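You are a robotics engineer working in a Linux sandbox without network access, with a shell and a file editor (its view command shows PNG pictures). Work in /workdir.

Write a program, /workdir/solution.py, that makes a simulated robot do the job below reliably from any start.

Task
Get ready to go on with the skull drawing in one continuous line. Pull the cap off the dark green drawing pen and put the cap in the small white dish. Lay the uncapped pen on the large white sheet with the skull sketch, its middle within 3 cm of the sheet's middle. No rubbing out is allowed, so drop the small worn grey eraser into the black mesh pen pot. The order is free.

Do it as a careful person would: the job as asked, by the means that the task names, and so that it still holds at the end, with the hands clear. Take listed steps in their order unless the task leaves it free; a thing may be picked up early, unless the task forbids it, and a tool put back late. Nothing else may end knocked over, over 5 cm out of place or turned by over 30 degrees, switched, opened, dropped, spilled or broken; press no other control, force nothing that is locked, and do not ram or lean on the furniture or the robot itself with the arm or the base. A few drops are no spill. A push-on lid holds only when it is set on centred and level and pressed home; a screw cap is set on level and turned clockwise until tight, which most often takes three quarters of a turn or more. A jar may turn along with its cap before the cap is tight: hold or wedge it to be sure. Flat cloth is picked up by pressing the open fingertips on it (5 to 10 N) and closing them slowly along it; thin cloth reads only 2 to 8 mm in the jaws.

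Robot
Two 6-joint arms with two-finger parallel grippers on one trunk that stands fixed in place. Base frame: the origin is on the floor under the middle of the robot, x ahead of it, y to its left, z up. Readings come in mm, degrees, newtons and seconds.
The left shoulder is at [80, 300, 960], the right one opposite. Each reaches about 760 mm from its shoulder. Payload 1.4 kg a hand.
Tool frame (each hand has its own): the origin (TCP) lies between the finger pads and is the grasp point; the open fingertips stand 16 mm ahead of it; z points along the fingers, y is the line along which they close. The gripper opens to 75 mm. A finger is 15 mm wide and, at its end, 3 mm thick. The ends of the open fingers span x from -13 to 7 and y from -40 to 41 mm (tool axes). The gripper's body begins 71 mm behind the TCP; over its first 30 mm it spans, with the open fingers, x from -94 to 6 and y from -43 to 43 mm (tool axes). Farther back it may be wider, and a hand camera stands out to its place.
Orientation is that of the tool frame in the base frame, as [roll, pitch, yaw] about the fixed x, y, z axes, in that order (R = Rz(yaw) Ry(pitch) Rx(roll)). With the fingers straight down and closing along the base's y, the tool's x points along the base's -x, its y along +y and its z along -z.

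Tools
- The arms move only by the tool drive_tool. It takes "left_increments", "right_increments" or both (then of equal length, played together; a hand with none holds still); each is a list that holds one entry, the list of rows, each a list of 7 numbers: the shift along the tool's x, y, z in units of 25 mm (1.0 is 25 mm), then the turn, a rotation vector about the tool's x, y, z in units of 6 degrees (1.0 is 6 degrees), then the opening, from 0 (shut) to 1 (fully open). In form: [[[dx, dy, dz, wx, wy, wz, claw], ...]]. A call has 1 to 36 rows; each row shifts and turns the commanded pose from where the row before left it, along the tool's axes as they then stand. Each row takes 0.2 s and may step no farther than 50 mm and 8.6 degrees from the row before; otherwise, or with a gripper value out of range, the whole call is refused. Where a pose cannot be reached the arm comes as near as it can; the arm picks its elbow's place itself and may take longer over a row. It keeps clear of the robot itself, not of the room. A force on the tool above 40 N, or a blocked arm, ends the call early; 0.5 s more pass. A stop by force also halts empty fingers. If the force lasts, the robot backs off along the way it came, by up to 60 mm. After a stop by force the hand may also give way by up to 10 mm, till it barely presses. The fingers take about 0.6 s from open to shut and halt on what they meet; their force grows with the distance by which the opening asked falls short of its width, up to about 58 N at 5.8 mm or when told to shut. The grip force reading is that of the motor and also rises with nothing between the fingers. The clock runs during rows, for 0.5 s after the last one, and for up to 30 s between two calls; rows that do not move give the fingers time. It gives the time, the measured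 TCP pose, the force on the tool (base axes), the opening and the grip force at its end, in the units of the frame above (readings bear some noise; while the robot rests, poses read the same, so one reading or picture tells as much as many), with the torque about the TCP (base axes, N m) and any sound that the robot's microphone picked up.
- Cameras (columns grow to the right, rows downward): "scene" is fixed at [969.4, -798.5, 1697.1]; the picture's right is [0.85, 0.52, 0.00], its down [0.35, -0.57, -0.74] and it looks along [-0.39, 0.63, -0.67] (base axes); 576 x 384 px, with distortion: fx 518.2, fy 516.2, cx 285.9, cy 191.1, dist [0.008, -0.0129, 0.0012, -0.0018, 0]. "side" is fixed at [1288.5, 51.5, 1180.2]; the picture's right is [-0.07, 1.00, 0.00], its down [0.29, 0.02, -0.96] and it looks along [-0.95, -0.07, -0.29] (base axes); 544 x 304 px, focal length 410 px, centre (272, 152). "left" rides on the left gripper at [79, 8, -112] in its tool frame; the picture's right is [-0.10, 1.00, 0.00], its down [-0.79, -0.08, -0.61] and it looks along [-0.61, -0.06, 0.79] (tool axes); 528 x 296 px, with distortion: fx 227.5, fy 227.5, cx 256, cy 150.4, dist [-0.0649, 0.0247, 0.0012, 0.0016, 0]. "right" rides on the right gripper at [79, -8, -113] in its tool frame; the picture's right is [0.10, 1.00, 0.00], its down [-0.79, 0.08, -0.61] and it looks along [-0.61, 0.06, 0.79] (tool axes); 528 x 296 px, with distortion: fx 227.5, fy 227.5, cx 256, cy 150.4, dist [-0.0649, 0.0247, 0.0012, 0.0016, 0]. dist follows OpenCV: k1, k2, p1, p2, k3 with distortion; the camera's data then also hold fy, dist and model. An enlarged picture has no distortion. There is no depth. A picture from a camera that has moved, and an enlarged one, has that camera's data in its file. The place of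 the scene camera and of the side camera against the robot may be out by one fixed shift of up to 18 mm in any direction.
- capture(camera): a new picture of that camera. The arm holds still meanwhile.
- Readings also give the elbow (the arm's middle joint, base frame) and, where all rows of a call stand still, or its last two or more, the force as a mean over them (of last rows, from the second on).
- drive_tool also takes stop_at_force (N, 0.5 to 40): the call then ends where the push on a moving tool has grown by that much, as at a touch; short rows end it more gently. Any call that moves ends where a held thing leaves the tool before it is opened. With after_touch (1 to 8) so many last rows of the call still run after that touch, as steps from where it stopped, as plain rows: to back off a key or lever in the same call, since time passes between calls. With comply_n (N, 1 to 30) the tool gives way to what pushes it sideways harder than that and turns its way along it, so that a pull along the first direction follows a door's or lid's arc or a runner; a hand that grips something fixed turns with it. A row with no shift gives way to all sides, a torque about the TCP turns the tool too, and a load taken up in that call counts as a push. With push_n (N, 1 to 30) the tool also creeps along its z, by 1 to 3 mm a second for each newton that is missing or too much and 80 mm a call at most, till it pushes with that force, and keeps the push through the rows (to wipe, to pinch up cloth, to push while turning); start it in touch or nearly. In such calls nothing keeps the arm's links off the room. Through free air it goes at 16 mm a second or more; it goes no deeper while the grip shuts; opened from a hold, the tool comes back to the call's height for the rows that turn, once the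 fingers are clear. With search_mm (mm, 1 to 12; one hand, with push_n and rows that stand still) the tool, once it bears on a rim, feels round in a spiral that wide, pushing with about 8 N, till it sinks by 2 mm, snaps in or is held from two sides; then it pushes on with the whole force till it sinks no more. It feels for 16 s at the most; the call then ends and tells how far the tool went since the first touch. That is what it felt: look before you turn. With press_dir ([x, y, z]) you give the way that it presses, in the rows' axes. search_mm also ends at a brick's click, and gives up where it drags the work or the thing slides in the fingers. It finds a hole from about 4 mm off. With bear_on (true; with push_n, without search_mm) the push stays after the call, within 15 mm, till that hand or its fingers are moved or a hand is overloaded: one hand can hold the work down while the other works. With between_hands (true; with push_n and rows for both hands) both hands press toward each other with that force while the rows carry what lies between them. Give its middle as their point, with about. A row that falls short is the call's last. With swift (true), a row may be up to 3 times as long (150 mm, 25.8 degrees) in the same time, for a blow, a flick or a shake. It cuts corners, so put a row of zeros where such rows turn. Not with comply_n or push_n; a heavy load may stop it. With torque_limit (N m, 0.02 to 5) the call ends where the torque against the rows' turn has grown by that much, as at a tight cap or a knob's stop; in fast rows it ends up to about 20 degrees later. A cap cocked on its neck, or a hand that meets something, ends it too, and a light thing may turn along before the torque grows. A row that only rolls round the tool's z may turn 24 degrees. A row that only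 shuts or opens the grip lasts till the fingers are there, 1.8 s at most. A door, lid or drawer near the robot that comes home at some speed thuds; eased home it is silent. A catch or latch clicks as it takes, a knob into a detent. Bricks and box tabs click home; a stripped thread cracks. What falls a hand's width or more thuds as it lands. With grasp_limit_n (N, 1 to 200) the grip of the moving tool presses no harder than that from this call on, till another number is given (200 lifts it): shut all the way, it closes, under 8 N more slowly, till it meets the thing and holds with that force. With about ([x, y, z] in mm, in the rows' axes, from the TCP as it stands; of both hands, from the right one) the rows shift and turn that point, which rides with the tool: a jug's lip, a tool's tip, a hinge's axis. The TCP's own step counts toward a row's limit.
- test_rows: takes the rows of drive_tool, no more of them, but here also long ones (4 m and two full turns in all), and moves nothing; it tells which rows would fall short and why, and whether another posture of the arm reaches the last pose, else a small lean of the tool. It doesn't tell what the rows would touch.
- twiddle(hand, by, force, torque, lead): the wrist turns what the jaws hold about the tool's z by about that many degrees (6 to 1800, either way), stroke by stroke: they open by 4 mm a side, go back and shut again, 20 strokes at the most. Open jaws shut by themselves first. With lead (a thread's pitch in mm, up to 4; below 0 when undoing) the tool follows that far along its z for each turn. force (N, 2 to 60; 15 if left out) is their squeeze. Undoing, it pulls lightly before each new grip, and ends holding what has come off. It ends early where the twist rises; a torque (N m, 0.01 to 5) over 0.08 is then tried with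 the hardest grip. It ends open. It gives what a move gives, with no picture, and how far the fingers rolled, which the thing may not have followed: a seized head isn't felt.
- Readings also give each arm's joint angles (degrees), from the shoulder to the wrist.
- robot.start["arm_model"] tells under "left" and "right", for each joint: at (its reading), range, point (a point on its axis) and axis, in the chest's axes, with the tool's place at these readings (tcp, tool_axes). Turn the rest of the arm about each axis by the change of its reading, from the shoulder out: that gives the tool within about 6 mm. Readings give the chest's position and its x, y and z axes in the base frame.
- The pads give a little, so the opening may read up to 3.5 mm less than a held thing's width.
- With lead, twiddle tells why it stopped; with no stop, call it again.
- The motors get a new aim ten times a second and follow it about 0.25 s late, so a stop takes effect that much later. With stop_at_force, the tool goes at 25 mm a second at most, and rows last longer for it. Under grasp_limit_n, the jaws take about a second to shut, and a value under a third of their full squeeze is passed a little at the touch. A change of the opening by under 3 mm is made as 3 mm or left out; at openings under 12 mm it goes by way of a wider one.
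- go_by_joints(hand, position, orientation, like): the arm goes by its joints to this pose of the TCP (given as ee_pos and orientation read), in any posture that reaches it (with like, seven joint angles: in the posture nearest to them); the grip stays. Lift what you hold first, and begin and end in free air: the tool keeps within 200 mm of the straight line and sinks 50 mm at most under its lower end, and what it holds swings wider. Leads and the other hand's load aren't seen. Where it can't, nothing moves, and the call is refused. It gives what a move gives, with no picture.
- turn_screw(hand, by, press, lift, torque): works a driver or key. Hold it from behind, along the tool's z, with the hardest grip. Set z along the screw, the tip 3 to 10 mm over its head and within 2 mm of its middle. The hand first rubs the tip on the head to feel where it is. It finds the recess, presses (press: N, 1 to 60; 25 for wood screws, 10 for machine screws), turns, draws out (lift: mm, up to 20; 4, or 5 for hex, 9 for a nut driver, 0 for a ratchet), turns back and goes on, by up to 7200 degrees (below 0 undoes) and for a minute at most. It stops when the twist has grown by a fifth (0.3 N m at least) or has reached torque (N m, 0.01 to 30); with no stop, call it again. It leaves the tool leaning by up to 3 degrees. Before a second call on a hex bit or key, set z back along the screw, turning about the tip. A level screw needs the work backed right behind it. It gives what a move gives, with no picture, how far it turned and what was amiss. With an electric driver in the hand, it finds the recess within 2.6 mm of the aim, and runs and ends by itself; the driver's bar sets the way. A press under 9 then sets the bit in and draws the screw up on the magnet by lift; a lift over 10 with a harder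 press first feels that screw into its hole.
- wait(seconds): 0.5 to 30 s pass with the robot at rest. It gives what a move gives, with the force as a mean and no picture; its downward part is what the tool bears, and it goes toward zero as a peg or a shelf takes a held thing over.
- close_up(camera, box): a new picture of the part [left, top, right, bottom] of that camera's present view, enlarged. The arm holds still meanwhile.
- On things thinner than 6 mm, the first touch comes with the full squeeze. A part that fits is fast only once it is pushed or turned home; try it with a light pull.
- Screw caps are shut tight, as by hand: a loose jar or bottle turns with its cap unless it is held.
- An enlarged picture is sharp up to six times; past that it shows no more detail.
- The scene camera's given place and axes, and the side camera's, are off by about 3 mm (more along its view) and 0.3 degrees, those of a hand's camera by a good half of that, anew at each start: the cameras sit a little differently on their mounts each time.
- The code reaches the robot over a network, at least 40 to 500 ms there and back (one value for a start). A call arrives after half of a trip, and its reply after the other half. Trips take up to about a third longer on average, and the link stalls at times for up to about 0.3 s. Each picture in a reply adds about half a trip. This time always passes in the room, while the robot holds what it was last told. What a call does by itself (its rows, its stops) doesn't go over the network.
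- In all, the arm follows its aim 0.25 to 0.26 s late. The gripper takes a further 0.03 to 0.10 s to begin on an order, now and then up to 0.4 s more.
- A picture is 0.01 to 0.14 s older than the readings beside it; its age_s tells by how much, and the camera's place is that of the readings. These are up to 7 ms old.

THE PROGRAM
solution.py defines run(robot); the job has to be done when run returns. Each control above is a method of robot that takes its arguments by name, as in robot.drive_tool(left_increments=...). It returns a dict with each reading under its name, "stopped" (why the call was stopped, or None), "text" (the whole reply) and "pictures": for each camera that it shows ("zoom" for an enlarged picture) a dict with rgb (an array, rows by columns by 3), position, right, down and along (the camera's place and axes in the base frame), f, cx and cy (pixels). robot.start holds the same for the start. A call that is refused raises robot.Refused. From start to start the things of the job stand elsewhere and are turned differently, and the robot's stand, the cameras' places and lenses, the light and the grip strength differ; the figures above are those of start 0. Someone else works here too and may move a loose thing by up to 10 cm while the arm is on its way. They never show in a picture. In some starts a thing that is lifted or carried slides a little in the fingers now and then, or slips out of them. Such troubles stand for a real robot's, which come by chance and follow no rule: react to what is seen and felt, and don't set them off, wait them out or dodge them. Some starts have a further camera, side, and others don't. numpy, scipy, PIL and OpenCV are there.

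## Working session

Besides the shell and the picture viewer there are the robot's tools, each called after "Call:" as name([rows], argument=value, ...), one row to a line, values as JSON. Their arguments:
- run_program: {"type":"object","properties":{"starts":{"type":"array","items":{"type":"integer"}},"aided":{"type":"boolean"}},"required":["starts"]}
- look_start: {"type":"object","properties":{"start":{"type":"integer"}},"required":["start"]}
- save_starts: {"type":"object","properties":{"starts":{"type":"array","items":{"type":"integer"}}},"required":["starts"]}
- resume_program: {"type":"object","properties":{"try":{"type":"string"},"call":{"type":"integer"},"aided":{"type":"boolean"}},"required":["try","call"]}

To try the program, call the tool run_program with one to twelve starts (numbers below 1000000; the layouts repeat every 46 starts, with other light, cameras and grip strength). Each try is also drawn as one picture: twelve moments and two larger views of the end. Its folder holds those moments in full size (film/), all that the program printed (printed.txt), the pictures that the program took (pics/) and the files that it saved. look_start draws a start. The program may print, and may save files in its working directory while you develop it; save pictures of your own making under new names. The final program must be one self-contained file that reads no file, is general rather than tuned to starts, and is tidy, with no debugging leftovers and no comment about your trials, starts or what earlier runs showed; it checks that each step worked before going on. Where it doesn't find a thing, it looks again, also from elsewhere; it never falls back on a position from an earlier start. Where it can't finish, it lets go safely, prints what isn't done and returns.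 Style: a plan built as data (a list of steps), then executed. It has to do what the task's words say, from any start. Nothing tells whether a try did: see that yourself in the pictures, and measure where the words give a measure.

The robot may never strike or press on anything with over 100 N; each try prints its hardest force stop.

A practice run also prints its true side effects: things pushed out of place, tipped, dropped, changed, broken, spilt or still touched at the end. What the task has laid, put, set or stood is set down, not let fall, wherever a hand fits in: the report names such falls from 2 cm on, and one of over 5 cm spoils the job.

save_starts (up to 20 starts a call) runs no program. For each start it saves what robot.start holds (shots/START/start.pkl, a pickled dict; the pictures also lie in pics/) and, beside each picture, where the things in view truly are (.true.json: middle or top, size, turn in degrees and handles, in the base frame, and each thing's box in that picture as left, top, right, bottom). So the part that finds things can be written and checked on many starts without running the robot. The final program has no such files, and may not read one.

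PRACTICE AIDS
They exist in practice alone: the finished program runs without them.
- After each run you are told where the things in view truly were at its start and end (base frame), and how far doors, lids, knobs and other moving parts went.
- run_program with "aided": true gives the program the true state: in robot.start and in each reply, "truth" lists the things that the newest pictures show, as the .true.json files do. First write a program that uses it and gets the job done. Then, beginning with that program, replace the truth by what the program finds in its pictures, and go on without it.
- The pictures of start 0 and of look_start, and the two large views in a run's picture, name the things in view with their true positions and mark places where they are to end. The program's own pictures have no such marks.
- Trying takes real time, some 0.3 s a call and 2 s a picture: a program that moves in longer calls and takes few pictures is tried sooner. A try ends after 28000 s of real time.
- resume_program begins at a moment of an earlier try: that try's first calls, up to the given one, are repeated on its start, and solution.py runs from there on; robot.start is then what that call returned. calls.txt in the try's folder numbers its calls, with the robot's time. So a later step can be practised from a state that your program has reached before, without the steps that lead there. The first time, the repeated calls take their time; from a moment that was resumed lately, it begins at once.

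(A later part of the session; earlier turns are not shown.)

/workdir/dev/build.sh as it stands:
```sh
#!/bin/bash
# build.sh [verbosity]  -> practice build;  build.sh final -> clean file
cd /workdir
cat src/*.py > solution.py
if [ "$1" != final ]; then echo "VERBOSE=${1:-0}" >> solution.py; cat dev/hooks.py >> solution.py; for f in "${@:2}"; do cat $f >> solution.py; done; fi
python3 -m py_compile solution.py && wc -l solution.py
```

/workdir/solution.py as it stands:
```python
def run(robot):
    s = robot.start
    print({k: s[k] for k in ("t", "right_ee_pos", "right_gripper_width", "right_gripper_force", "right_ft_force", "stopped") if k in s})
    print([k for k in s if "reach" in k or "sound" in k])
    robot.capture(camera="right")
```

```bash
cd /workdir && dev/build.sh final && cmp solution.py dev/final_v3.py && echo clean-final; ls runs | sed 's/.*start//' | sort -n | uniq | tr '\n' ' '
```

```text
1565 solution.py
clean-final
0 1 2 3 4 5 6 7 8 9 10 11 12 13 14 15 16 17 18 19 20 21 22 23 24 25 26 27 28 29 30 31 32 33 34 35 36 37 38 39 40 41 42 43 46 47 48 49 50 51 52 53 54 55 56 57 58 59 60 61 62 63 64 65 67 71 82 92 93 94 95 96 97 98 99 100 101 102 103 104 105 106 107 108 109 110 111 117 128 138 139 140 141 142 143 144 145 146 147 148 149 154 163 174 195 200 246 292 338 476 480 481 482 484 485 486 487 488 489 490 491 552 553 554 555 557 559 561 563 565 567 569 577 921 923 926 929 932 935 938 941 945 948 956 959 
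```

Call:
run_program(starts=[44,45,1014,1017,1023,1029,1036,1039,1042,1045,1049,1053])

```text
start 44: the program ran to its end; ended at 141 s after 124 calls; force stops 0; side effects: none; picture: runs/055_start44/film.png
truly, at the start (base frame, mm): drawing pen middle [447.0, -23.0, 756.0], turned 133.0 degrees; mixing dish middle [298.0, 110.0, 765.0], turned -97.0 degrees; drawing sheet middle [674.0, 174.0, 750.0], its own corners [[425.0, 215.0, 750.0], [714.0, -77.0, 758.0], [925.0, 133.0, 754.0], [628.0, 430.0, 754.0]], 100% lying open; worn eraser middle [531.0, -314.0, 754.0], turned -162.0 degrees; pen pot middle [718.0, -205.0, 799.0], turned -57.0 degrees; brown wrapping paper middle [333.0, 479.0, 752.0], its own corners [[169.0, 472.0, 750.0], [365.0, 353.0, 752.0], [510.0, 480.0, 753.0], [252.0, 654.0, 756.0]], 100% lying open; blank sheet middle [477.0, 492.0, 750.0], its own corners [[297.0, 464.0, 750.0], [443.0, 313.0, 753.0], [656.0, 520.0, 757.0], [510.0, 671.0, 750.0]], 100% lying open; buff packing paper middle [354.0, 507.0, 752.0], its own corners [[152.0, 540.0, 756.0], [377.0, 322.0, 760.0], [545.0, 480.0, 761.0], [321.0, 709.0, 756.0]], 100% lying open; pen cap middle [402.0, -62.0, 756.0], turned 133.0 degrees; white pastel pencil middle [675.0, 512.0, 754.0], turned -52.0 degrees
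truly, at the end (base frame, mm): drawing pen middle [673.0, 170.0, 756.0], turned -100.0 degrees; mixing dish middle [298.0, 110.0, 765.0], turned -97.0 degrees; drawing sheet middle [676.0, 174.0, 750.0], its own corners [[427.0, 214.0, 750.0], [716.0, -78.0, 758.0], [927.0, 133.0, 754.0], [630.0, 430.0, 754.0]], 100% lying open; worn eraser middle [728.0, -189.0, 764.0], turned 115.0 degrees; pen pot middle [718.0, -205.0, 799.0], turned -57.0 degrees; brown wrapping paper middle [333.0, 479.0, 752.0], its own corners [[169.0, 472.0, 750.0], [365.0, 353.0, 752.0], [510.0, 480.0, 753.0], [252.0, 654.0, 756.0]], 100% lying open; buff packing paper middle [354.0, 507.0, 752.0], its own corners [[152.0, 540.0, 756.0], [377.0, 322.0, 760.0], [545.0, 480.0, 761.0], [321.0, 709.0, 756.0]], 100% lying open; blank sheet middle [477.0, 492.0, 750.0], its own corners [[297.0, 464.0, 750.0], [443.0, 313.0, 753.0], [656.0, 520.0, 757.0], [510.0, 671.0, 750.0]], 100% lying open; pen cap middle [302.0, 115.0, 763.0], turned 173.0 degrees; white pastel pencil middle [675.0, 512.0, 754.0], turned -52.0 degrees; turntable plate middle [629.0, 728.0, 788.0], turned to -0.0 degrees (shut 0.0, open 360.0)
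truly, parts that move: turntable plate turns from 0 (shut) to 360 (open) degrees: -0 at the start, -0 to -0 on the way, -0 at the end
The job is done.

start 45: the program ran to its end; ended at 128 s after 117 calls; force stops 0; side effects: none; picture: runs/055_start45/film.png
truly, at the start (base frame, mm): drawing pen middle [411.0, 12.0, 756.0], turned 133.0 degrees; mixing dish middle [343.0, 200.0, 765.0], turned -22.0 degrees; drawing sheet middle [639.0, 209.0, 750.0], its own corners [[390.0, 250.0, 750.0], [679.0, -42.0, 758.0], [890.0, 169.0, 754.0], [593.0, 465.0, 754.0]], 100% lying open; worn eraser middle [450.0, -122.0, 754.0], turned -65.0 degrees; pen pot middle [612.0, -148.0, 799.0], turned 154.0 degrees; blank sheet middle [441.0, 527.0, 750.0], its own corners [[262.0, 500.0, 750.0], [407.0, 349.0, 753.0], [620.0, 555.0, 757.0], [475.0, 706.0, 750.0]], 100% lying open; brown wrapping paper middle [297.0, 514.0, 752.0], its own corners [[133.0, 507.0, 750.0], [330.0, 389.0, 752.0], [475.0, 516.0, 753.0], [217.0, 689.0, 756.0]], 100% lying open; buff packing paper middle [318.0, 542.0, 752.0], its own corners [[117.0, 575.0, 756.0], [341.0, 357.0, 760.0], [509.0, 515.0, 761.0], [286.0, 745.0, 756.0]], 100% lying open; pen cap middle [367.0, -27.0, 756.0], turned 133.0 degrees; white pastel pencil middle [640.0, 547.0, 754.0], turned -52.0 degrees; model skull middle [782.0, 496.0, 826.0], turned -5.0 degrees
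truly, at the end (base frame, mm): drawing pen middle [635.0, 208.0, 756.0], turned -129.0 degrees; mixing dish middle [343.0, 201.0, 765.0], turned -22.0 degrees; drawing sheet middle [639.0, 209.0, 750.0], its own corners [[390.0, 249.0, 750.0], [680.0, -42.0, 758.0], [891.0, 169.0, 754.0], [593.0, 465.0, 754.0]], 100% lying open; worn eraser middle [633.0, -153.0, 758.0], turned -85.0 degrees; pen pot middle [612.0, -148.0, 799.0], turned 154.0 degrees; brown wrapping paper middle [297.0, 514.0, 752.0], its own corners [[133.0, 507.0, 750.0], [330.0, 389.0, 752.0], [475.0, 516.0, 753.0], [217.0, 689.0, 756.0]], 100% lying open; buff packing paper middle [318.0, 542.0, 752.0], its own corners [[117.0, 575.0, 756.0], [341.0, 357.0, 760.0], [509.0, 515.0, 761.0], [286.0, 745.0, 756.0]], 100% lying open; blank sheet middle [441.0, 527.0, 750.0], its own corners [[262.0, 500.0, 750.0], [407.0, 349.0, 753.0], [620.0, 555.0, 757.0], [475.0, 706.0, 750.0]], 100% lying open; pen cap middle [346.0, 206.0, 763.0], turned 164.0 degrees; white pastel pencil middle [640.0, 547.0, 754.0], turned -52.0 degrees; turntable plate middle [594.0, 764.0, 788.0], turned to -0.0 degrees (shut 0.0, open 360.0)
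truly, parts that move: turntable plate turns from 0 (shut) to 360 (open) degrees: -0 at the start, -0 to -0 on the way, -0 at the end
The job is done.

start 1014: the program ran to its end; ended at 128 s after 117 calls; force stops 0; side effects: none; picture: runs/055_start1014/film.png
truly, at the start (base frame, mm): drawing pen middle [447.0, 48.0, 756.0], turned 133.0 degrees; mixing dish middle [250.0, 248.0, 765.0], turned -131.0 degrees; drawing sheet middle [674.0, 245.0, 750.0], its own corners [[425.0, 285.0, 750.0], [714.0, -7.0, 758.0], [925.0, 204.0, 754.0], [628.0, 501.0, 754.0]], 100% lying open; worn eraser middle [416.0, -84.0, 754.0], turned -88.0 degrees; pen pot middle [688.0, -128.0, 799.0], turned -85.0 degrees; brown wrapping paper middle [333.0, 550.0, 752.0], its own corners [[169.0, 543.0, 750.0], [365.0, 424.0, 752.0], [510.0, 551.0, 753.0], [252.0, 724.0, 756.0]], 100% lying open; blank sheet middle [477.0, 563.0, 750.0], its own corners [[297.0, 535.0, 750.0], [443.0, 384.0, 753.0], [656.0, 591.0, 757.0], [510.0, 741.0, 750.0]], 100% lying open; buff packing paper middle [354.0, 578.0, 752.0], its own corners [[152.0, 611.0, 756.0], [377.0, 392.0, 760.0], [545.0, 550.0, 761.0], [321.0, 780.0, 756.0]], 100% lying open; pen cap middle [402.0, 9.0, 756.0], turned 133.0 degrees; white pastel pencil middle [675.0, 582.0, 754.0], turned -52.0 degrees
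truly, at the end (base frame, mm): drawing pen middle [664.0, 243.0, 756.0], turned -110.0 degrees; mixing dish middle [250.0, 249.0, 765.0], turned -131.0 degrees; drawing sheet middle [671.0, 244.0, 750.0], its own corners [[422.0, 284.0, 750.0], [711.0, -8.0, 758.0], [922.0, 203.0, 754.0], [625.0, 500.0, 754.0]], 100% lying open; worn eraser middle [681.0, -132.0, 758.0], turned -37.0 degrees; pen pot middle [688.0, -128.0, 799.0], turned -85.0 degrees; brown wrapping paper middle [333.0, 550.0, 752.0], its own corners [[169.0, 543.0, 750.0], [365.0, 424.0, 752.0], [510.0, 551.0, 753.0], [252.0, 724.0, 756.0]], 100% lying open; buff packing paper middle [354.0, 578.0, 752.0], its own corners [[152.0, 611.0, 756.0], [377.0, 392.0, 760.0], [545.0, 550.0, 761.0], [321.0, 780.0, 756.0]], 100% lying open; blank sheet middle [477.0, 563.0, 750.0], its own corners [[297.0, 535.0, 750.0], [443.0, 384.0, 753.0], [656.0, 591.0, 757.0], [510.0, 741.0, 750.0]], 100% lying open; pen cap middle [257.0, 253.0, 763.0], turned 170.0 degrees; white pastel pencil middle [675.0, 582.0, 754.0], turned -52.0 degrees
The job is done.

start 1017: the program ran to its end; ended at 174 s after 122 calls; force stops 0; side effects: none; picture: runs/055_start1017/film.png
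truly, at the start (base frame, mm): drawing pen middle [411.0, 12.0, 756.0], turned 133.0 degrees; mixing dish middle [327.0, 144.0, 765.0], turned -149.0 degrees; drawing sheet middle [639.0, 209.0, 750.0], its own corners [[390.0, 250.0, 750.0], [679.0, -42.0, 758.0], [890.0, 169.0, 754.0], [593.0, 465.0, 754.0]], 100% lying open; worn eraser middle [474.0, -40.0, 754.0], turned 167.0 degrees; pen pot middle [657.0, -170.0, 799.0], turned -3.0 degrees; blank sheet middle [441.0, 527.0, 750.0], its own corners [[262.0, 500.0, 750.0], [407.0, 349.0, 753.0], [620.0, 555.0, 757.0], [475.0, 706.0, 750.0]], 100% lying open; brown wrapping paper middle [297.0, 514.0, 752.0], its own corners [[133.0, 507.0, 750.0], [330.0, 389.0, 752.0], [475.0, 516.0, 753.0], [217.0, 689.0, 756.0]], 100% lying open; buff packing paper middle [318.0, 542.0, 752.0], its own corners [[117.0, 575.0, 756.0], [341.0, 357.0, 760.0], [509.0, 515.0, 761.0], [286.0, 745.0, 756.0]], 100% lying open; pen cap middle [367.0, -27.0, 756.0], turned 133.0 degrees; white pastel pencil middle [640.0, 547.0, 754.0], turned -52.0 degrees; model skull middle [782.0, 496.0, 826.0], turned -5.0 degrees
truly, at the end (base frame, mm): drawing pen middle [634.0, 208.0, 756.0], turned -130.0 degrees; mixing dish middle [327.0, 146.0, 765.0], turned -150.0 degrees; drawing sheet middle [641.0, 211.0, 750.0], its own corners [[393.0, 253.0, 750.0], [680.0, -41.0, 758.0], [892.0, 169.0, 754.0], [597.0, 467.0, 754.0]], 100% lying open; worn eraser middle [672.0, -185.0, 758.0], turned -135.0 degrees; pen pot middle [657.0, -170.0, 799.0], turned -3.0 degrees; brown wrapping paper middle [297.0, 514.0, 752.0], its own corners [[133.0, 507.0, 750.0], [330.0, 389.0, 752.0], [475.0, 516.0, 753.0], [217.0, 689.0, 756.0]],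 100% lying open; buff packing paper middle [318.0, 542.0, 752.0], its own corners [[117.0, 575.0, 756.0], [341.0, 357.0, 760.0], [509.0, 515.0, 761.0], [286.0, 745.0, 756.0]], 100% lying open; blank sheet middle [441.0, 527.0, 750.0], its own corners [[262.0, 500.0, 750.0], [407.0, 349.0, 753.0], [620.0, 555.0, 757.0], [475.0, 706.0, 750.0]], 100% lying open; pen cap middle [332.0, 153.0, 765.0], turned 112.0 degrees; white pastel pencil middle [640.0, 547.0, 754.0], turned -52.0 degrees; turntable plate middle [594.0, 764.0, 788.0], turned to -0.0 degrees (shut 0.0, open 360.0)
truly, parts that move: turntable plate turns from 0 (shut) to 360 (open) degrees: -0 at the start, -0 to -0 on the way, -0 at the end
The job is done.

start 1023: the program ran to its end; ended at 161 s after 116 calls; force stops 0; side effects: none; picture: runs/055_start1023/film.png
truly, at the start (base frame, mm): drawing pen middle [447.0, 48.0, 756.0], turned 133.0 degrees; mixing dish middle [278.0, 162.0, 765.0], turned 134.0 degrees; drawing sheet middle [674.0, 245.0, 750.0], its own corners [[425.0, 285.0, 750.0], [714.0, -7.0, 758.0], [925.0, 204.0, 754.0], [628.0, 501.0, 754.0]], 100% lying open; worn eraser middle [585.0, -35.0, 754.0], turned -9.0 degrees; pen pot middle [609.0, -152.0, 799.0], turned -96.0 degrees; brown wrapping paper middle [333.0, 550.0, 752.0], its own corners [[169.0, 543.0, 750.0], [365.0, 424.0, 752.0], [510.0, 551.0, 753.0], [252.0, 724.0, 756.0]], 100% lying open; blank sheet middle [477.0, 563.0, 750.0], its own corners [[297.0, 535.0, 750.0], [443.0, 384.0, 753.0], [656.0, 591.0, 757.0], [510.0, 741.0, 750.0]], 100% lying open; buff packing paper middle [354.0, 578.0, 752.0], its own corners [[152.0, 611.0, 756.0], [377.0, 392.0, 760.0],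 [545.0, 550.0, 761.0], [321.0, 780.0, 756.0]], 100% lying open; pen cap middle [402.0, 9.0, 756.0], turned 133.0 degrees; white pastel pencil middle [675.0, 582.0, 754.0], turned -52.0 degrees
truly, at the end (base frame, mm): drawing pen middle [662.0, 244.0, 756.0], turned -100.0 degrees; mixing dish middle [278.0, 164.0, 765.0], turned 133.0 degrees; drawing sheet middle [671.0, 246.0, 750.0], its own corners [[422.0, 287.0, 750.0], [711.0, -5.0, 758.0], [922.0, 205.0, 754.0], [626.0, 502.0, 754.0]], 100% lying open; worn eraser middle [617.0, -163.0, 758.0], turned -11.0 degrees; pen pot middle [609.0, -152.0, 799.0], turned -96.0 degrees; brown wrapping paper middle [333.0, 550.0, 752.0], its own corners [[169.0, 543.0, 750.0], [365.0, 424.0, 752.0], [510.0, 551.0, 753.0], [252.0, 724.0, 756.0]], 100% lying open; buff packing paper middle [354.0, 578.0, 752.0], its own corners [[152.0, 611.0, 756.0], [377.0, 392.0, 760.0], [545.0, 550.0, 761.0], [321.0, 780.0, 756.0]], 100% lying open; blank sheet middle [477.0, 563.0, 750.0], its own corners [[297.0, 535.0, 750.0], [443.0, 384.0, 753.0], [656.0, 591.0, 757.0], [510.0, 741.0, 750.0]], 100% lying open; pen cap middle [281.0, 169.0, 763.0], turned -178.0 degrees; white pastel pencil middle [675.0, 582.0, 754.0], turned -52.0 degrees
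The job is done.

start 1029: the program ran to its end; ended at 167 s after 120 calls; force stops 0; side effects: none; picture: runs/055_start1029/film.png
truly, at the start (base frame, mm): drawing pen middle [376.0, 48.0, 756.0], turned 133.0 degrees; mixing dish middle [288.0, 190.0, 765.0], turned -70.0 degrees; drawing sheet middle [603.0, 245.0, 750.0], its own corners [[354.0, 285.0, 750.0], [643.0, -7.0, 758.0], [854.0, 204.0, 754.0], [557.0, 501.0, 754.0]], 100% lying open; worn eraser middle [505.0, -205.0, 754.0], turned -157.0 degrees; pen pot middle [583.0, -51.0, 799.0], turned 17.0 degrees; blank sheet middle [406.0, 563.0, 750.0], its own corners [[226.0, 535.0, 750.0], [372.0, 384.0, 753.0], [585.0, 591.0, 757.0], [440.0, 741.0, 750.0]], 100% lying open; brown wrapping paper middle [262.0, 550.0, 752.0], its own corners [[98.0, 543.0, 750.0], [294.0, 424.0, 752.0], [439.0, 551.0, 753.0], [181.0, 724.0, 756.0]], 100% lying open; pen cap middle [332.0, 9.0, 756.0], turned 133.0 degrees; buff packing paper middle [283.0, 578.0, 752.0], its own corners [[81.0, 611.0, 756.0], [306.0, 392.0, 760.0], [474.0, 550.0, 761.0], [251.0, 780.0, 756.0]], 100% lying open; white pastel pencil middle [605.0, 582.0, 754.0], turned -52.0 degrees; ink bottle cap middle [809.0, 341.0, 803.0], turned -25.0 degrees; ink bottle middle [809.0, 341.0, 778.0], turned -25.0 degrees; model skull middle [747.0, 531.0, 826.0], turned -5.0 degrees
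truly, at the end (base frame, mm): drawing pen middle [597.0, 243.0, 756.0], turned -146.0 degrees; mixing dish middle [289.0, 190.0, 765.0], turned -71.0 degrees; drawing sheet middle [607.0, 247.0, 750.0], its own corners [[358.0, 289.0, 750.0], [646.0, -4.0, 758.0], [858.0, 206.0, 754.0], [562.0, 504.0, 754.0]], 100% lying open; worn eraser middle [603.0, -58.0, 763.0], turned -82.0 degrees; pen pot middle [583.0, -51.0, 799.0], turned 17.0 degrees; brown wrapping paper middle [262.0, 550.0, 752.0], its own corners [[98.0, 543.0, 750.0], [294.0, 424.0, 752.0], [439.0, 551.0, 753.0], [181.0, 724.0, 756.0]], 100% lying open; buff packing paper middle [283.0, 578.0, 752.0], its own corners [[81.0, 611.0, 756.0], [306.0, 392.0, 760.0], [474.0, 550.0, 761.0], [251.0, 780.0, 756.0]], 100% lying open; blank sheet middle [406.0, 563.0, 750.0], its own corners [[226.0, 535.0, 750.0], [372.0, 384.0, 753.0], [585.0, 591.0, 757.0], [440.0, 741.0, 750.0]], 100% lying open; pen cap middle [291.0, 191.0, 763.0], turned 176.0 degrees; white pastel pencil middle [605.0, 582.0, 754.0], turned -52.0 degrees; turntable plate middle [559.0, 799.0, 788.0], turned to -0.0 degrees (shut 0.0, open 360.0)
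truly, parts that move: turntable plate turns from 0 (shut) to 360 (open) degrees: -0 at the start, -0 to -0 on the way, -0 at the end
The job is done.

start 1036: the program ran to its end; ended at 142 s after 119 calls; force stops 0; side effects: none; picture: runs/055_start1036/film.png
truly, at the start (base frame, mm): drawing pen middle [411.0, 12.0, 756.0], turned 133.0 degrees; mixing dish middle [315.0, 42.0, 765.0], turned -145.0 degrees; drawing sheet middle [639.0, 209.0, 750.0], its own corners [[390.0, 250.0, 750.0], [679.0, -42.0, 758.0], [890.0, 169.0, 754.0], [593.0, 465.0, 754.0]], 100% lying open; worn eraser middle [500.0, -18.0, 754.0], turned 174.0 degrees; pen pot middle [639.0, -229.0, 799.0], turned -62.0 degrees; blank sheet middle [441.0, 527.0, 750.0], its own corners [[262.0, 500.0, 750.0], [407.0, 349.0, 753.0], [620.0, 555.0, 757.0], [475.0, 706.0, 750.0]], 100% lying open; brown wrapping paper middle [297.0, 514.0, 752.0], its own corners [[133.0, 507.0, 750.0], [330.0, 389.0, 752.0], [475.0, 516.0, 753.0], [217.0, 689.0, 756.0]], 100% lying open; buff packing paper middle [318.0, 542.0, 752.0], its own corners [[117.0, 575.0, 756.0], [341.0, 357.0, 760.0], [509.0, 515.0, 761.0], [286.0, 745.0, 756.0]], 100% lying open; pen cap middle [367.0, -27.0, 756.0], turned 133.0 degrees; white pastel pencil middle [640.0, 547.0, 754.0], turned -52.0 degrees; model skull middle [782.0, 496.0, 826.0], turned -5.0 degrees
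truly, at the end (base frame, mm): drawing pen middle [637.0, 213.0, 756.0], turned -140.0 degrees; mixing dish middle [316.0, 44.0, 765.0], turned -145.0 degrees; drawing sheet middle [638.0, 212.0, 750.0], its own corners [[389.0, 253.0, 750.0], [678.0, -39.0, 758.0], [889.0, 172.0, 754.0], [592.0, 469.0, 754.0]], 100% lying open; worn eraser middle [656.0, -241.0, 758.0], turned 173.0 degrees; pen pot middle [639.0, -229.0, 799.0], turned -62.0 degrees; brown wrapping paper middle [297.0, 514.0, 752.0], its own corners [[133.0, 507.0, 750.0], [330.0, 389.0, 752.0], [475.0, 516.0, 753.0], [217.0, 689.0, 756.0]], 100% lying open; buff packing paper middle [318.0, 542.0, 752.0], its own corners [[117.0, 575.0, 756.0], [341.0, 357.0, 760.0], [509.0, 515.0, 761.0], [286.0, 745.0, 756.0]], 100% lying open; blank sheet middle [441.0, 527.0, 750.0], its own corners [[262.0, 500.0, 750.0], [407.0, 349.0, 753.0], [620.0, 555.0, 757.0], [475.0, 706.0, 750.0]], 100% lying open; white pastel pencil middle [640.0, 547.0, 754.0], turned -52.0 degrees; turntable plate middle [594.0, 764.0, 788.0], turned to -0.0 degrees (shut 0.0, open 360.0); model turntable middle [594.0, 764.0, 765.0], turned -45.0 degrees
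truly, parts that move: turntable plate turns from 0 (shut) to 360 (open) degrees: -0 at the start, -0 to -0 on the way, -0 at the end
The job is done.

start 1039: the program ran to its end; ended at 162 s after 124 calls; force stops 0; side effects: none; picture: runs/055_start1039/film.png
truly, at the start (base frame, mm): drawing pen middle [411.0, 83.0, 756.0], turned 133.0 degrees; mixing dish middle [354.0, 185.0, 765.0], turned 144.0 degrees; drawing sheet middle [639.0, 280.0, 750.0], its own corners [[390.0, 321.0, 750.0], [679.0, 29.0, 758.0], [890.0, 239.0, 754.0], [593.0, 536.0, 754.0]], 100% lying open; worn eraser middle [447.0, -43.0, 754.0], turned 111.0 degrees; pen pot middle [548.0, -32.0, 799.0], turned -150.0 degrees; pen cap middle [367.0, 44.0, 756.0], turned 133.0 degrees; blank sheet middle [441.0, 598.0, 750.0], its own corners [[262.0, 570.0, 750.0], [407.0, 419.0, 753.0], [620.0, 626.0, 757.0], [475.0, 777.0, 750.0]], 100% lying open; brown wrapping paper middle [297.0, 585.0, 752.0], its own corners [[133.0, 578.0, 750.0], [330.0, 459.0, 752.0], [475.0, 586.0, 753.0], [217.0, 760.0, 756.0]], 100% lying open; buff packing paper middle [318.0, 613.0, 752.0], its own corners [[117.0, 646.0, 756.0], [341.0, 428.0, 760.0], [509.0, 586.0, 761.0], [286.0, 815.0, 756.0]], 100% lying open; white pastel pencil middle [640.0, 618.0, 754.0], turned -52.0 degrees
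truly, at the end (base frame, mm): drawing pen middle [631.0, 279.0, 756.0], turned -119.0 degrees; mixing dish middle [354.0, 187.0, 765.0], turned 142.0 degrees; drawing sheet middle [639.0, 278.0, 750.0], its own corners [[390.0, 317.0, 750.0], [681.0, 27.0, 758.0], [891.0, 240.0, 754.0], [591.0, 534.0, 754.0]], 100% lying open; worn eraser middle [546.0, -28.0, 758.0], turned 121.0 degrees; pen pot middle [548.0, -32.0, 799.0], turned -150.0 degrees; brown wrapping paper middle [297.0, 585.0, 752.0], its own corners [[133.0, 578.0, 750.0], [330.0, 459.0, 752.0], [475.0, 586.0, 753.0], [217.0, 760.0, 756.0]], 100% lying open; buff packing paper middle [318.0, 613.0, 752.0], its own corners [[117.0, 646.0, 756.0], [341.0, 428.0, 760.0], [509.0, 586.0, 761.0], [286.0, 815.0, 756.0]], 100% lying open; blank sheet middle [441.0, 598.0, 750.0], its own corners [[262.0, 570.0, 750.0], [407.0, 419.0, 753.0], [620.0, 626.0, 757.0], [475.0, 777.0, 750.0]], 100% lying open; pen cap middle [355.0, 193.0, 763.0], turned -178.0 degrees
The job is done.

start 1042: the program ran to its end; ended at 146 s after 120 calls; force stops 0; side effects: none; picture: runs/055_start1042/film.png
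truly, at the start (base frame, mm): drawing pen middle [447.0, -23.0, 756.0], turned 133.0 degrees; mixing dish middle [331.0, 93.0, 765.0], turned -93.0 degrees; drawing sheet middle [674.0, 174.0, 750.0], its own corners [[425.0, 215.0, 750.0], [714.0, -77.0, 758.0], [925.0, 133.0, 754.0], [628.0, 430.0, 754.0]], 100% lying open; worn eraser middle [572.0, -225.0, 754.0], turned 129.0 degrees; pen pot middle [531.0, -135.0, 799.0], turned 17.0 degrees; brown wrapping paper middle [333.0, 479.0, 752.0], its own corners [[169.0, 472.0, 750.0], [365.0, 353.0, 752.0], [510.0, 480.0, 753.0], [252.0, 654.0, 756.0]], 100% lying open; blank sheet middle [477.0, 492.0, 750.0], its own corners [[297.0, 464.0, 750.0], [443.0, 313.0, 753.0], [656.0, 520.0, 757.0], [510.0, 671.0, 750.0]], 100% lying open; buff packing paper middle [354.0, 507.0, 752.0], its own corners [[152.0, 540.0, 756.0], [377.0, 322.0, 760.0], [545.0, 480.0, 761.0], [321.0, 709.0, 756.0]], 100% lying open; pen cap middle [402.0, -62.0, 756.0], turned 133.0 degrees; white pastel pencil middle [675.0, 512.0, 754.0], turned -52.0 degrees
truly, at the end (base frame, mm): drawing pen middle [671.0, 174.0, 756.0], turned -110.0 degrees; mixing dish middle [331.0, 94.0, 765.0], turned -93.0 degrees; drawing sheet middle [675.0, 180.0, 750.0], its own corners [[427.0, 223.0, 750.0], [713.0, -71.0, 758.0], [926.0, 137.0, 754.0], [631.0, 437.0, 754.0]], 100% lying open; worn eraser middle [531.0, -130.0, 758.0], turned 124.0 degrees; pen pot middle [531.0, -135.0, 799.0], turned 17.0 degrees; brown wrapping paper middle [333.0, 479.0, 752.0], its own corners [[169.0, 472.0, 750.0], [365.0, 353.0, 752.0], [510.0, 480.0, 753.0], [252.0, 654.0, 756.0]], 100% lying open; buff packing paper middle [354.0, 507.0, 752.0],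 its own corners [[152.0, 540.0, 756.0], [377.0, 322.0, 760.0], [545.0, 480.0, 761.0], [321.0, 709.0, 756.0]], 100% lying open; blank sheet middle [477.0, 492.0, 750.0], its own corners [[297.0, 464.0, 750.0], [443.0, 313.0, 753.0], [656.0, 520.0, 757.0], [510.0, 671.0, 750.0]], 100% lying open; white pastel pencil middle [675.0, 512.0, 754.0], turned -52.0 degrees; pen cap middle [335.0, 99.0, 763.0], turned 169.0 degrees; turntable plate middle [629.0, 728.0, 788.0], turned to -0.0 degrees (shut 0.0, open 360.0)
truly, parts that move: turntable plate turns from 0 (shut) to 360 (open) degrees: -0 at the start, -0 to -0 on the way, -0 at the end
The job is done.

start 1045: the program ran to its end; ended at 136 s after 126 calls; force stops 0; side effects: none; picture: runs/055_start1045/film.png
truly, at the start (base frame, mm): drawing pen middle [411.0, 12.0, 756.0], turned 133.0 degrees; mixing dish middle [277.0, 85.0, 765.0], turned 172.0 degrees; drawing sheet middle [639.0, 209.0, 750.0], its own corners [[390.0, 250.0, 750.0], [679.0, -42.0, 758.0], [890.0, 169.0, 754.0], [593.0, 465.0, 754.0]], 100% lying open; worn eraser middle [533.0, -159.0, 754.0], turned 143.0 degrees; pen pot middle [549.0, -13.0, 799.0], turned 154.0 degrees; blank sheet middle [441.0, 527.0, 750.0], its own corners [[262.0, 500.0, 750.0], [407.0, 349.0, 753.0], [620.0, 555.0, 757.0], [475.0, 706.0, 750.0]], 100% lying open; brown wrapping paper middle [297.0, 514.0, 752.0], its own corners [[133.0, 507.0, 750.0], [330.0, 389.0, 752.0], [475.0, 516.0, 753.0], [217.0, 689.0, 756.0]], 100% lying open; buff packing paper middle [318.0, 542.0, 752.0], its own corners [[117.0, 575.0, 756.0], [341.0, 357.0, 760.0], [509.0, 515.0, 761.0], [286.0, 745.0, 756.0]], 100% lying open; pen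 cap middle [367.0, -27.0, 756.0], turned 133.0 degrees; white pastel pencil middle [640.0, 547.0, 754.0], turned -52.0 degrees; model skull middle [782.0, 496.0, 826.0], turned -5.0 degrees
truly, at the end (base frame, mm): drawing pen middle [633.0, 210.0, 756.0], turned -128.0 degrees; mixing dish middle [277.0, 86.0, 765.0], turned 171.0 degrees; drawing sheet middle [640.0, 212.0, 750.0], its own corners [[391.0, 254.0, 750.0], [679.0, -40.0, 758.0], [891.0, 170.0, 754.0], [596.0, 468.0, 754.0]], 100% lying open; worn eraser middle [571.0, -13.0, 758.0], turned -68.0 degrees; pen pot middle [549.0, -13.0, 799.0], turned 154.0 degrees; brown wrapping paper middle [297.0, 514.0, 752.0], its own corners [[133.0, 507.0, 750.0], [330.0, 389.0, 752.0], [475.0, 516.0, 753.0], [217.0, 689.0, 756.0]], 100% lying open; buff packing paper middle [318.0, 542.0, 752.0], its own corners [[117.0, 575.0, 756.0], [341.0, 357.0, 760.0], [509.0, 515.0, 761.0], [286.0, 745.0, 756.0]], 100% lying open; blank sheet middle [441.0, 527.0, 750.0], its own corners [[262.0, 500.0, 750.0], [407.0, 349.0, 753.0], [620.0, 555.0, 757.0], [475.0, 706.0, 750.0]], 100% lying open; white pastel pencil middle [640.0, 547.0, 754.0], turned -52.0 degrees; pen cap middle [283.0, 91.0, 763.0], turned 179.0 degrees; turntable plate middle [594.0, 764.0, 788.0], turned to -0.0 degrees (shut 0.0, open 360.0); model turntable middle [594.0, 764.0, 765.0], turned -45.0 degrees
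truly, parts that move: turntable plate turns from 0 (shut) to 360 (open) degrees: -0 at the start, -0 to -0 on the way, -0 at the end
The job is done.

start 1049: the program ran to its end; ended at 144 s after 119 calls; force stops 0; side effects: none; picture: runs/055_start1049/film.png
truly, at the start (base frame, mm): drawing pen middle [447.0, -23.0, 756.0], turned 133.0 degrees; mixing dish middle [413.0, 95.0, 765.0], turned -52.0 degrees; drawing sheet middle [674.0, 174.0, 750.0], its own corners [[425.0, 215.0, 750.0], [714.0, -77.0, 758.0], [925.0, 133.0, 754.0], [628.0, 430.0, 754.0]], 100% lying open; worn eraser middle [532.0, -123.0, 754.0], turned -154.0 degrees; pen pot middle [631.0, -156.0, 799.0], turned -13.0 degrees; brown wrapping paper middle [333.0, 479.0, 752.0], its own corners [[169.0, 472.0, 750.0], [365.0, 353.0, 752.0], [510.0, 480.0, 753.0], [252.0, 654.0, 756.0]], 100% lying open; blank sheet middle [477.0, 492.0, 750.0], its own corners [[297.0, 464.0, 750.0], [443.0, 313.0, 753.0], [656.0, 520.0, 757.0], [510.0, 671.0, 750.0]], 100% lying open; buff packing paper middle [354.0, 507.0, 752.0], its own corners [[152.0, 540.0, 756.0], [377.0, 322.0, 760.0], [545.0, 480.0, 761.0], [321.0, 709.0, 756.0]], 100% lying open; pen cap middle [402.0, -62.0, 756.0], turned 133.0 degrees; white pastel pencil middle [675.0, 512.0, 754.0], turned -52.0 degrees
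truly, at the end (base frame, mm): drawing pen middle [668.0, 180.0, 756.0], turned -122.0 degrees; mixing dish middle [413.0, 95.0, 765.0], turned -52.0 degrees; drawing sheet middle [673.0, 178.0, 750.0], its own corners [[424.0, 220.0, 750.0], [712.0, -73.0, 758.0], [924.0, 137.0, 754.0], [628.0, 434.0, 754.0]], 100% lying open; worn eraser middle [626.0, -159.0, 758.0], turned -153.0 degrees; pen pot middle [631.0, -156.0, 799.0], turned -13.0 degrees; brown wrapping paper middle [333.0, 479.0, 752.0], its own corners [[169.0, 472.0, 750.0], [365.0, 353.0, 752.0], [510.0, 480.0, 753.0], [252.0, 654.0, 756.0]], 100% lying open; buff packing paper middle [354.0, 507.0, 752.0], its own corners [[152.0, 540.0, 756.0], [377.0, 322.0, 760.0], [545.0, 480.0, 761.0], [321.0, 709.0, 756.0]], 100% lying open; blank sheet middle [477.0, 492.0, 750.0], its own corners [[297.0, 464.0, 750.0], [443.0, 313.0, 753.0], [656.0, 520.0, 757.0], [510.0, 671.0, 750.0]], 100% lying open; white pastel pencil middle [675.0, 512.0, 754.0], turned -52.0 degrees; turntable plate middle [629.0, 728.0, 788.0], turned to -0.0 degrees (shut 0.0, open 360.0); pen cap middle [415.0, 99.0, 763.0], turned 177.0 degrees; model turntable middle [629.0, 728.0, 765.0], turned -45.0 degrees
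truly, parts that move: turntable plate turns from 0 (shut) to 360 (open) degrees: -0 at the start, -0 to -0 on the way, -0 at the end
The job is done.

start 1053: the program ran to its end; ended at 188 s after 125 calls; force stops 0; side effects: none; picture: runs/055_start1053/film.png
truly, at the start (base frame, mm): drawing pen middle [411.0, 12.0, 756.0], turned 133.0 degrees; mixing dish middle [349.0, 125.0, 765.0], turned 137.0 degrees; drawing sheet middle [639.0, 209.0, 750.0], its own corners [[390.0, 250.0, 750.0], [679.0, -42.0, 758.0], [890.0, 169.0, 754.0], [593.0, 465.0, 754.0]], 100% lying open; worn eraser middle [542.0, -220.0, 754.0], turned -58.0 degrees; pen pot middle [663.0, -230.0, 799.0], turned 51.0 degrees; blank sheet middle [441.0, 527.0, 750.0], its own corners [[262.0, 500.0, 750.0], [407.0, 349.0, 753.0], [620.0, 555.0, 757.0], [475.0, 706.0, 750.0]], 100% lying open; brown wrapping paper middle [297.0, 514.0, 752.0], its own corners [[133.0, 507.0, 750.0], [330.0, 389.0, 752.0], [475.0, 516.0, 753.0], [217.0, 689.0, 756.0]], 100% lying open; buff packing paper middle [318.0, 542.0, 752.0], its own corners [[117.0, 575.0, 756.0], [341.0, 357.0, 760.0], [509.0, 515.0, 761.0], [286.0, 745.0, 756.0]], 100% lying open; pen cap middle [367.0, -27.0, 756.0], turned 133.0 degrees; white pastel pencil middle [640.0, 547.0, 754.0], turned -52.0 degrees; model skull middle [782.0, 496.0, 826.0], turned -5.0 degrees
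truly, at the end (base frame, mm): drawing pen middle [628.0, 209.0, 756.0], turned -137.0 degrees; mixing dish middle [349.0, 127.0, 765.0], turned 137.0 degrees; drawing sheet middle [638.0, 212.0, 750.0], its own corners [[389.0, 252.0, 750.0], [679.0, -39.0, 758.0], [890.0, 172.0, 754.0], [592.0, 468.0, 754.0]], 100% lying open; worn eraser middle [667.0, -234.0, 763.0], turned 34.0 degrees; pen pot middle [663.0, -230.0, 799.0], turned 51.0 degrees; brown wrapping paper middle [297.0, 514.0, 752.0], its own corners [[133.0, 507.0, 750.0], [330.0, 389.0, 752.0], [475.0, 516.0, 753.0], [217.0, 689.0, 756.0]], 100% lying open; buff packing paper middle [318.0, 542.0, 752.0], its own corners [[117.0, 575.0, 756.0], [341.0, 357.0, 760.0], [509.0, 515.0, 761.0], [286.0, 745.0, 756.0]], 100% lying open; blank sheet middle [441.0, 527.0, 750.0], its own corners [[262.0, 500.0, 750.0], [407.0, 349.0, 753.0], [620.0, 555.0, 757.0], [475.0, 706.0, 750.0]], 100% lying open; white pastel pencil middle [640.0, 547.0, 754.0], turned -52.0 degrees; pen cap middle [352.0, 131.0, 763.0], turned 178.0 degrees; turntable plate middle [594.0, 764.0, 788.0], turned to -0.0 degrees (shut 0.0, open 360.0); model turntable middle [594.0, 764.0, 765.0], turned -45.0 degrees
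truly, parts that move: turntable plate turns from 0 (shut) to 360 (open) degrees: -0 at the start, -0 to -0 on the way, -0 at the end
The job is done.
```

```bash
cd /workdir && cmp solution.py runs/055_start1036/solution.py && cmp solution.py runs/047_start945/solution.py && echo "solution.py is the file that ran"; python3 - <<'EOF'
import cv2, glob, numpy as np
def pic(f, label):
    im = cv2.resize(cv2.imread(f), (480, 320)); cv2.putText(im, label, (6, 20), 0, 0.6, (0, 255, 255), 2); return im
last = sorted(glob.glob('runs/055_start1036/pics/*_zoom.png'))[-1]
top = [pic(last, '1036 last close-up'), pic('runs/047_start945/pics/047_zoom.png', '945 before grasp'), pic('runs/047_start945/pics/069_zoom.png', '945 after retry')]
low = [pic('runs/047_start948/pics/078_scene.png', '948 before pull'), pic('runs/047_start948/pics/104_left.png', '948 after pull'), pic('runs/047_start948/pics/114_scene.png', '948 hands away')]
cv2.imwrite('dev/m3.png', np.vstack([np.hstack(top), np.hstack(low)]))
EOF
```

```text
solution.py is the file that ran
```

View /workdir/dev/m3.png

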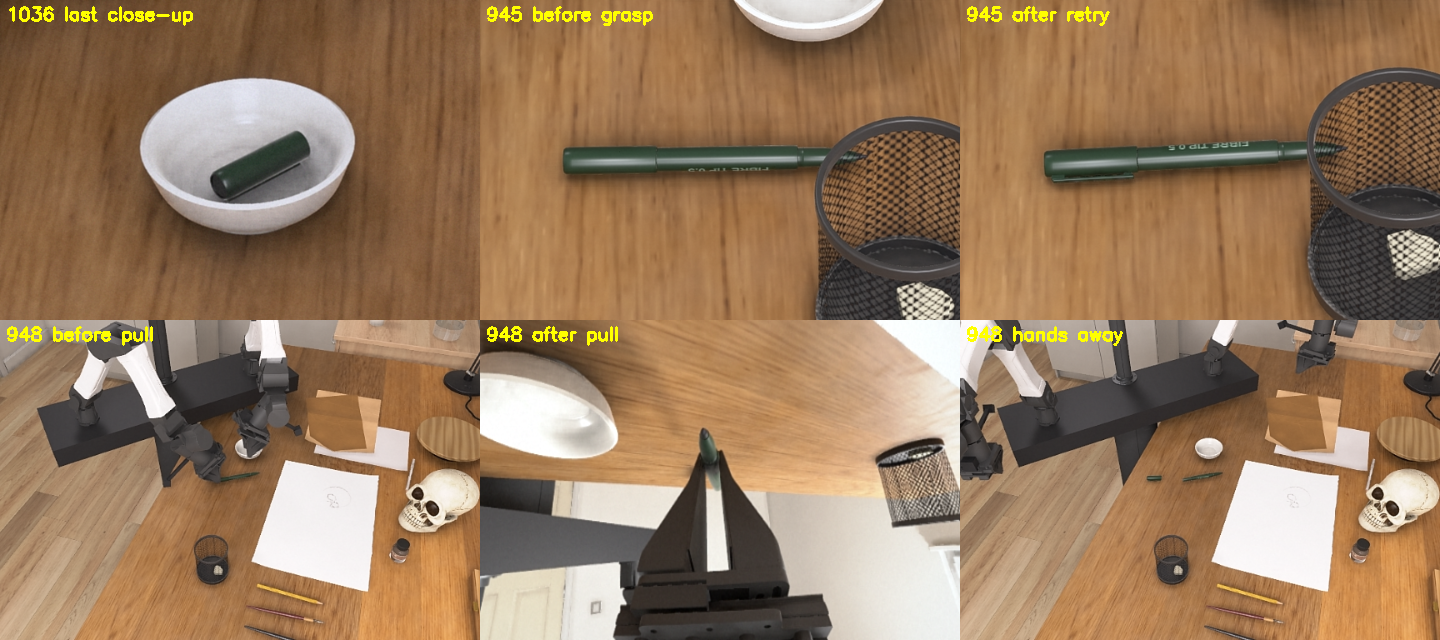

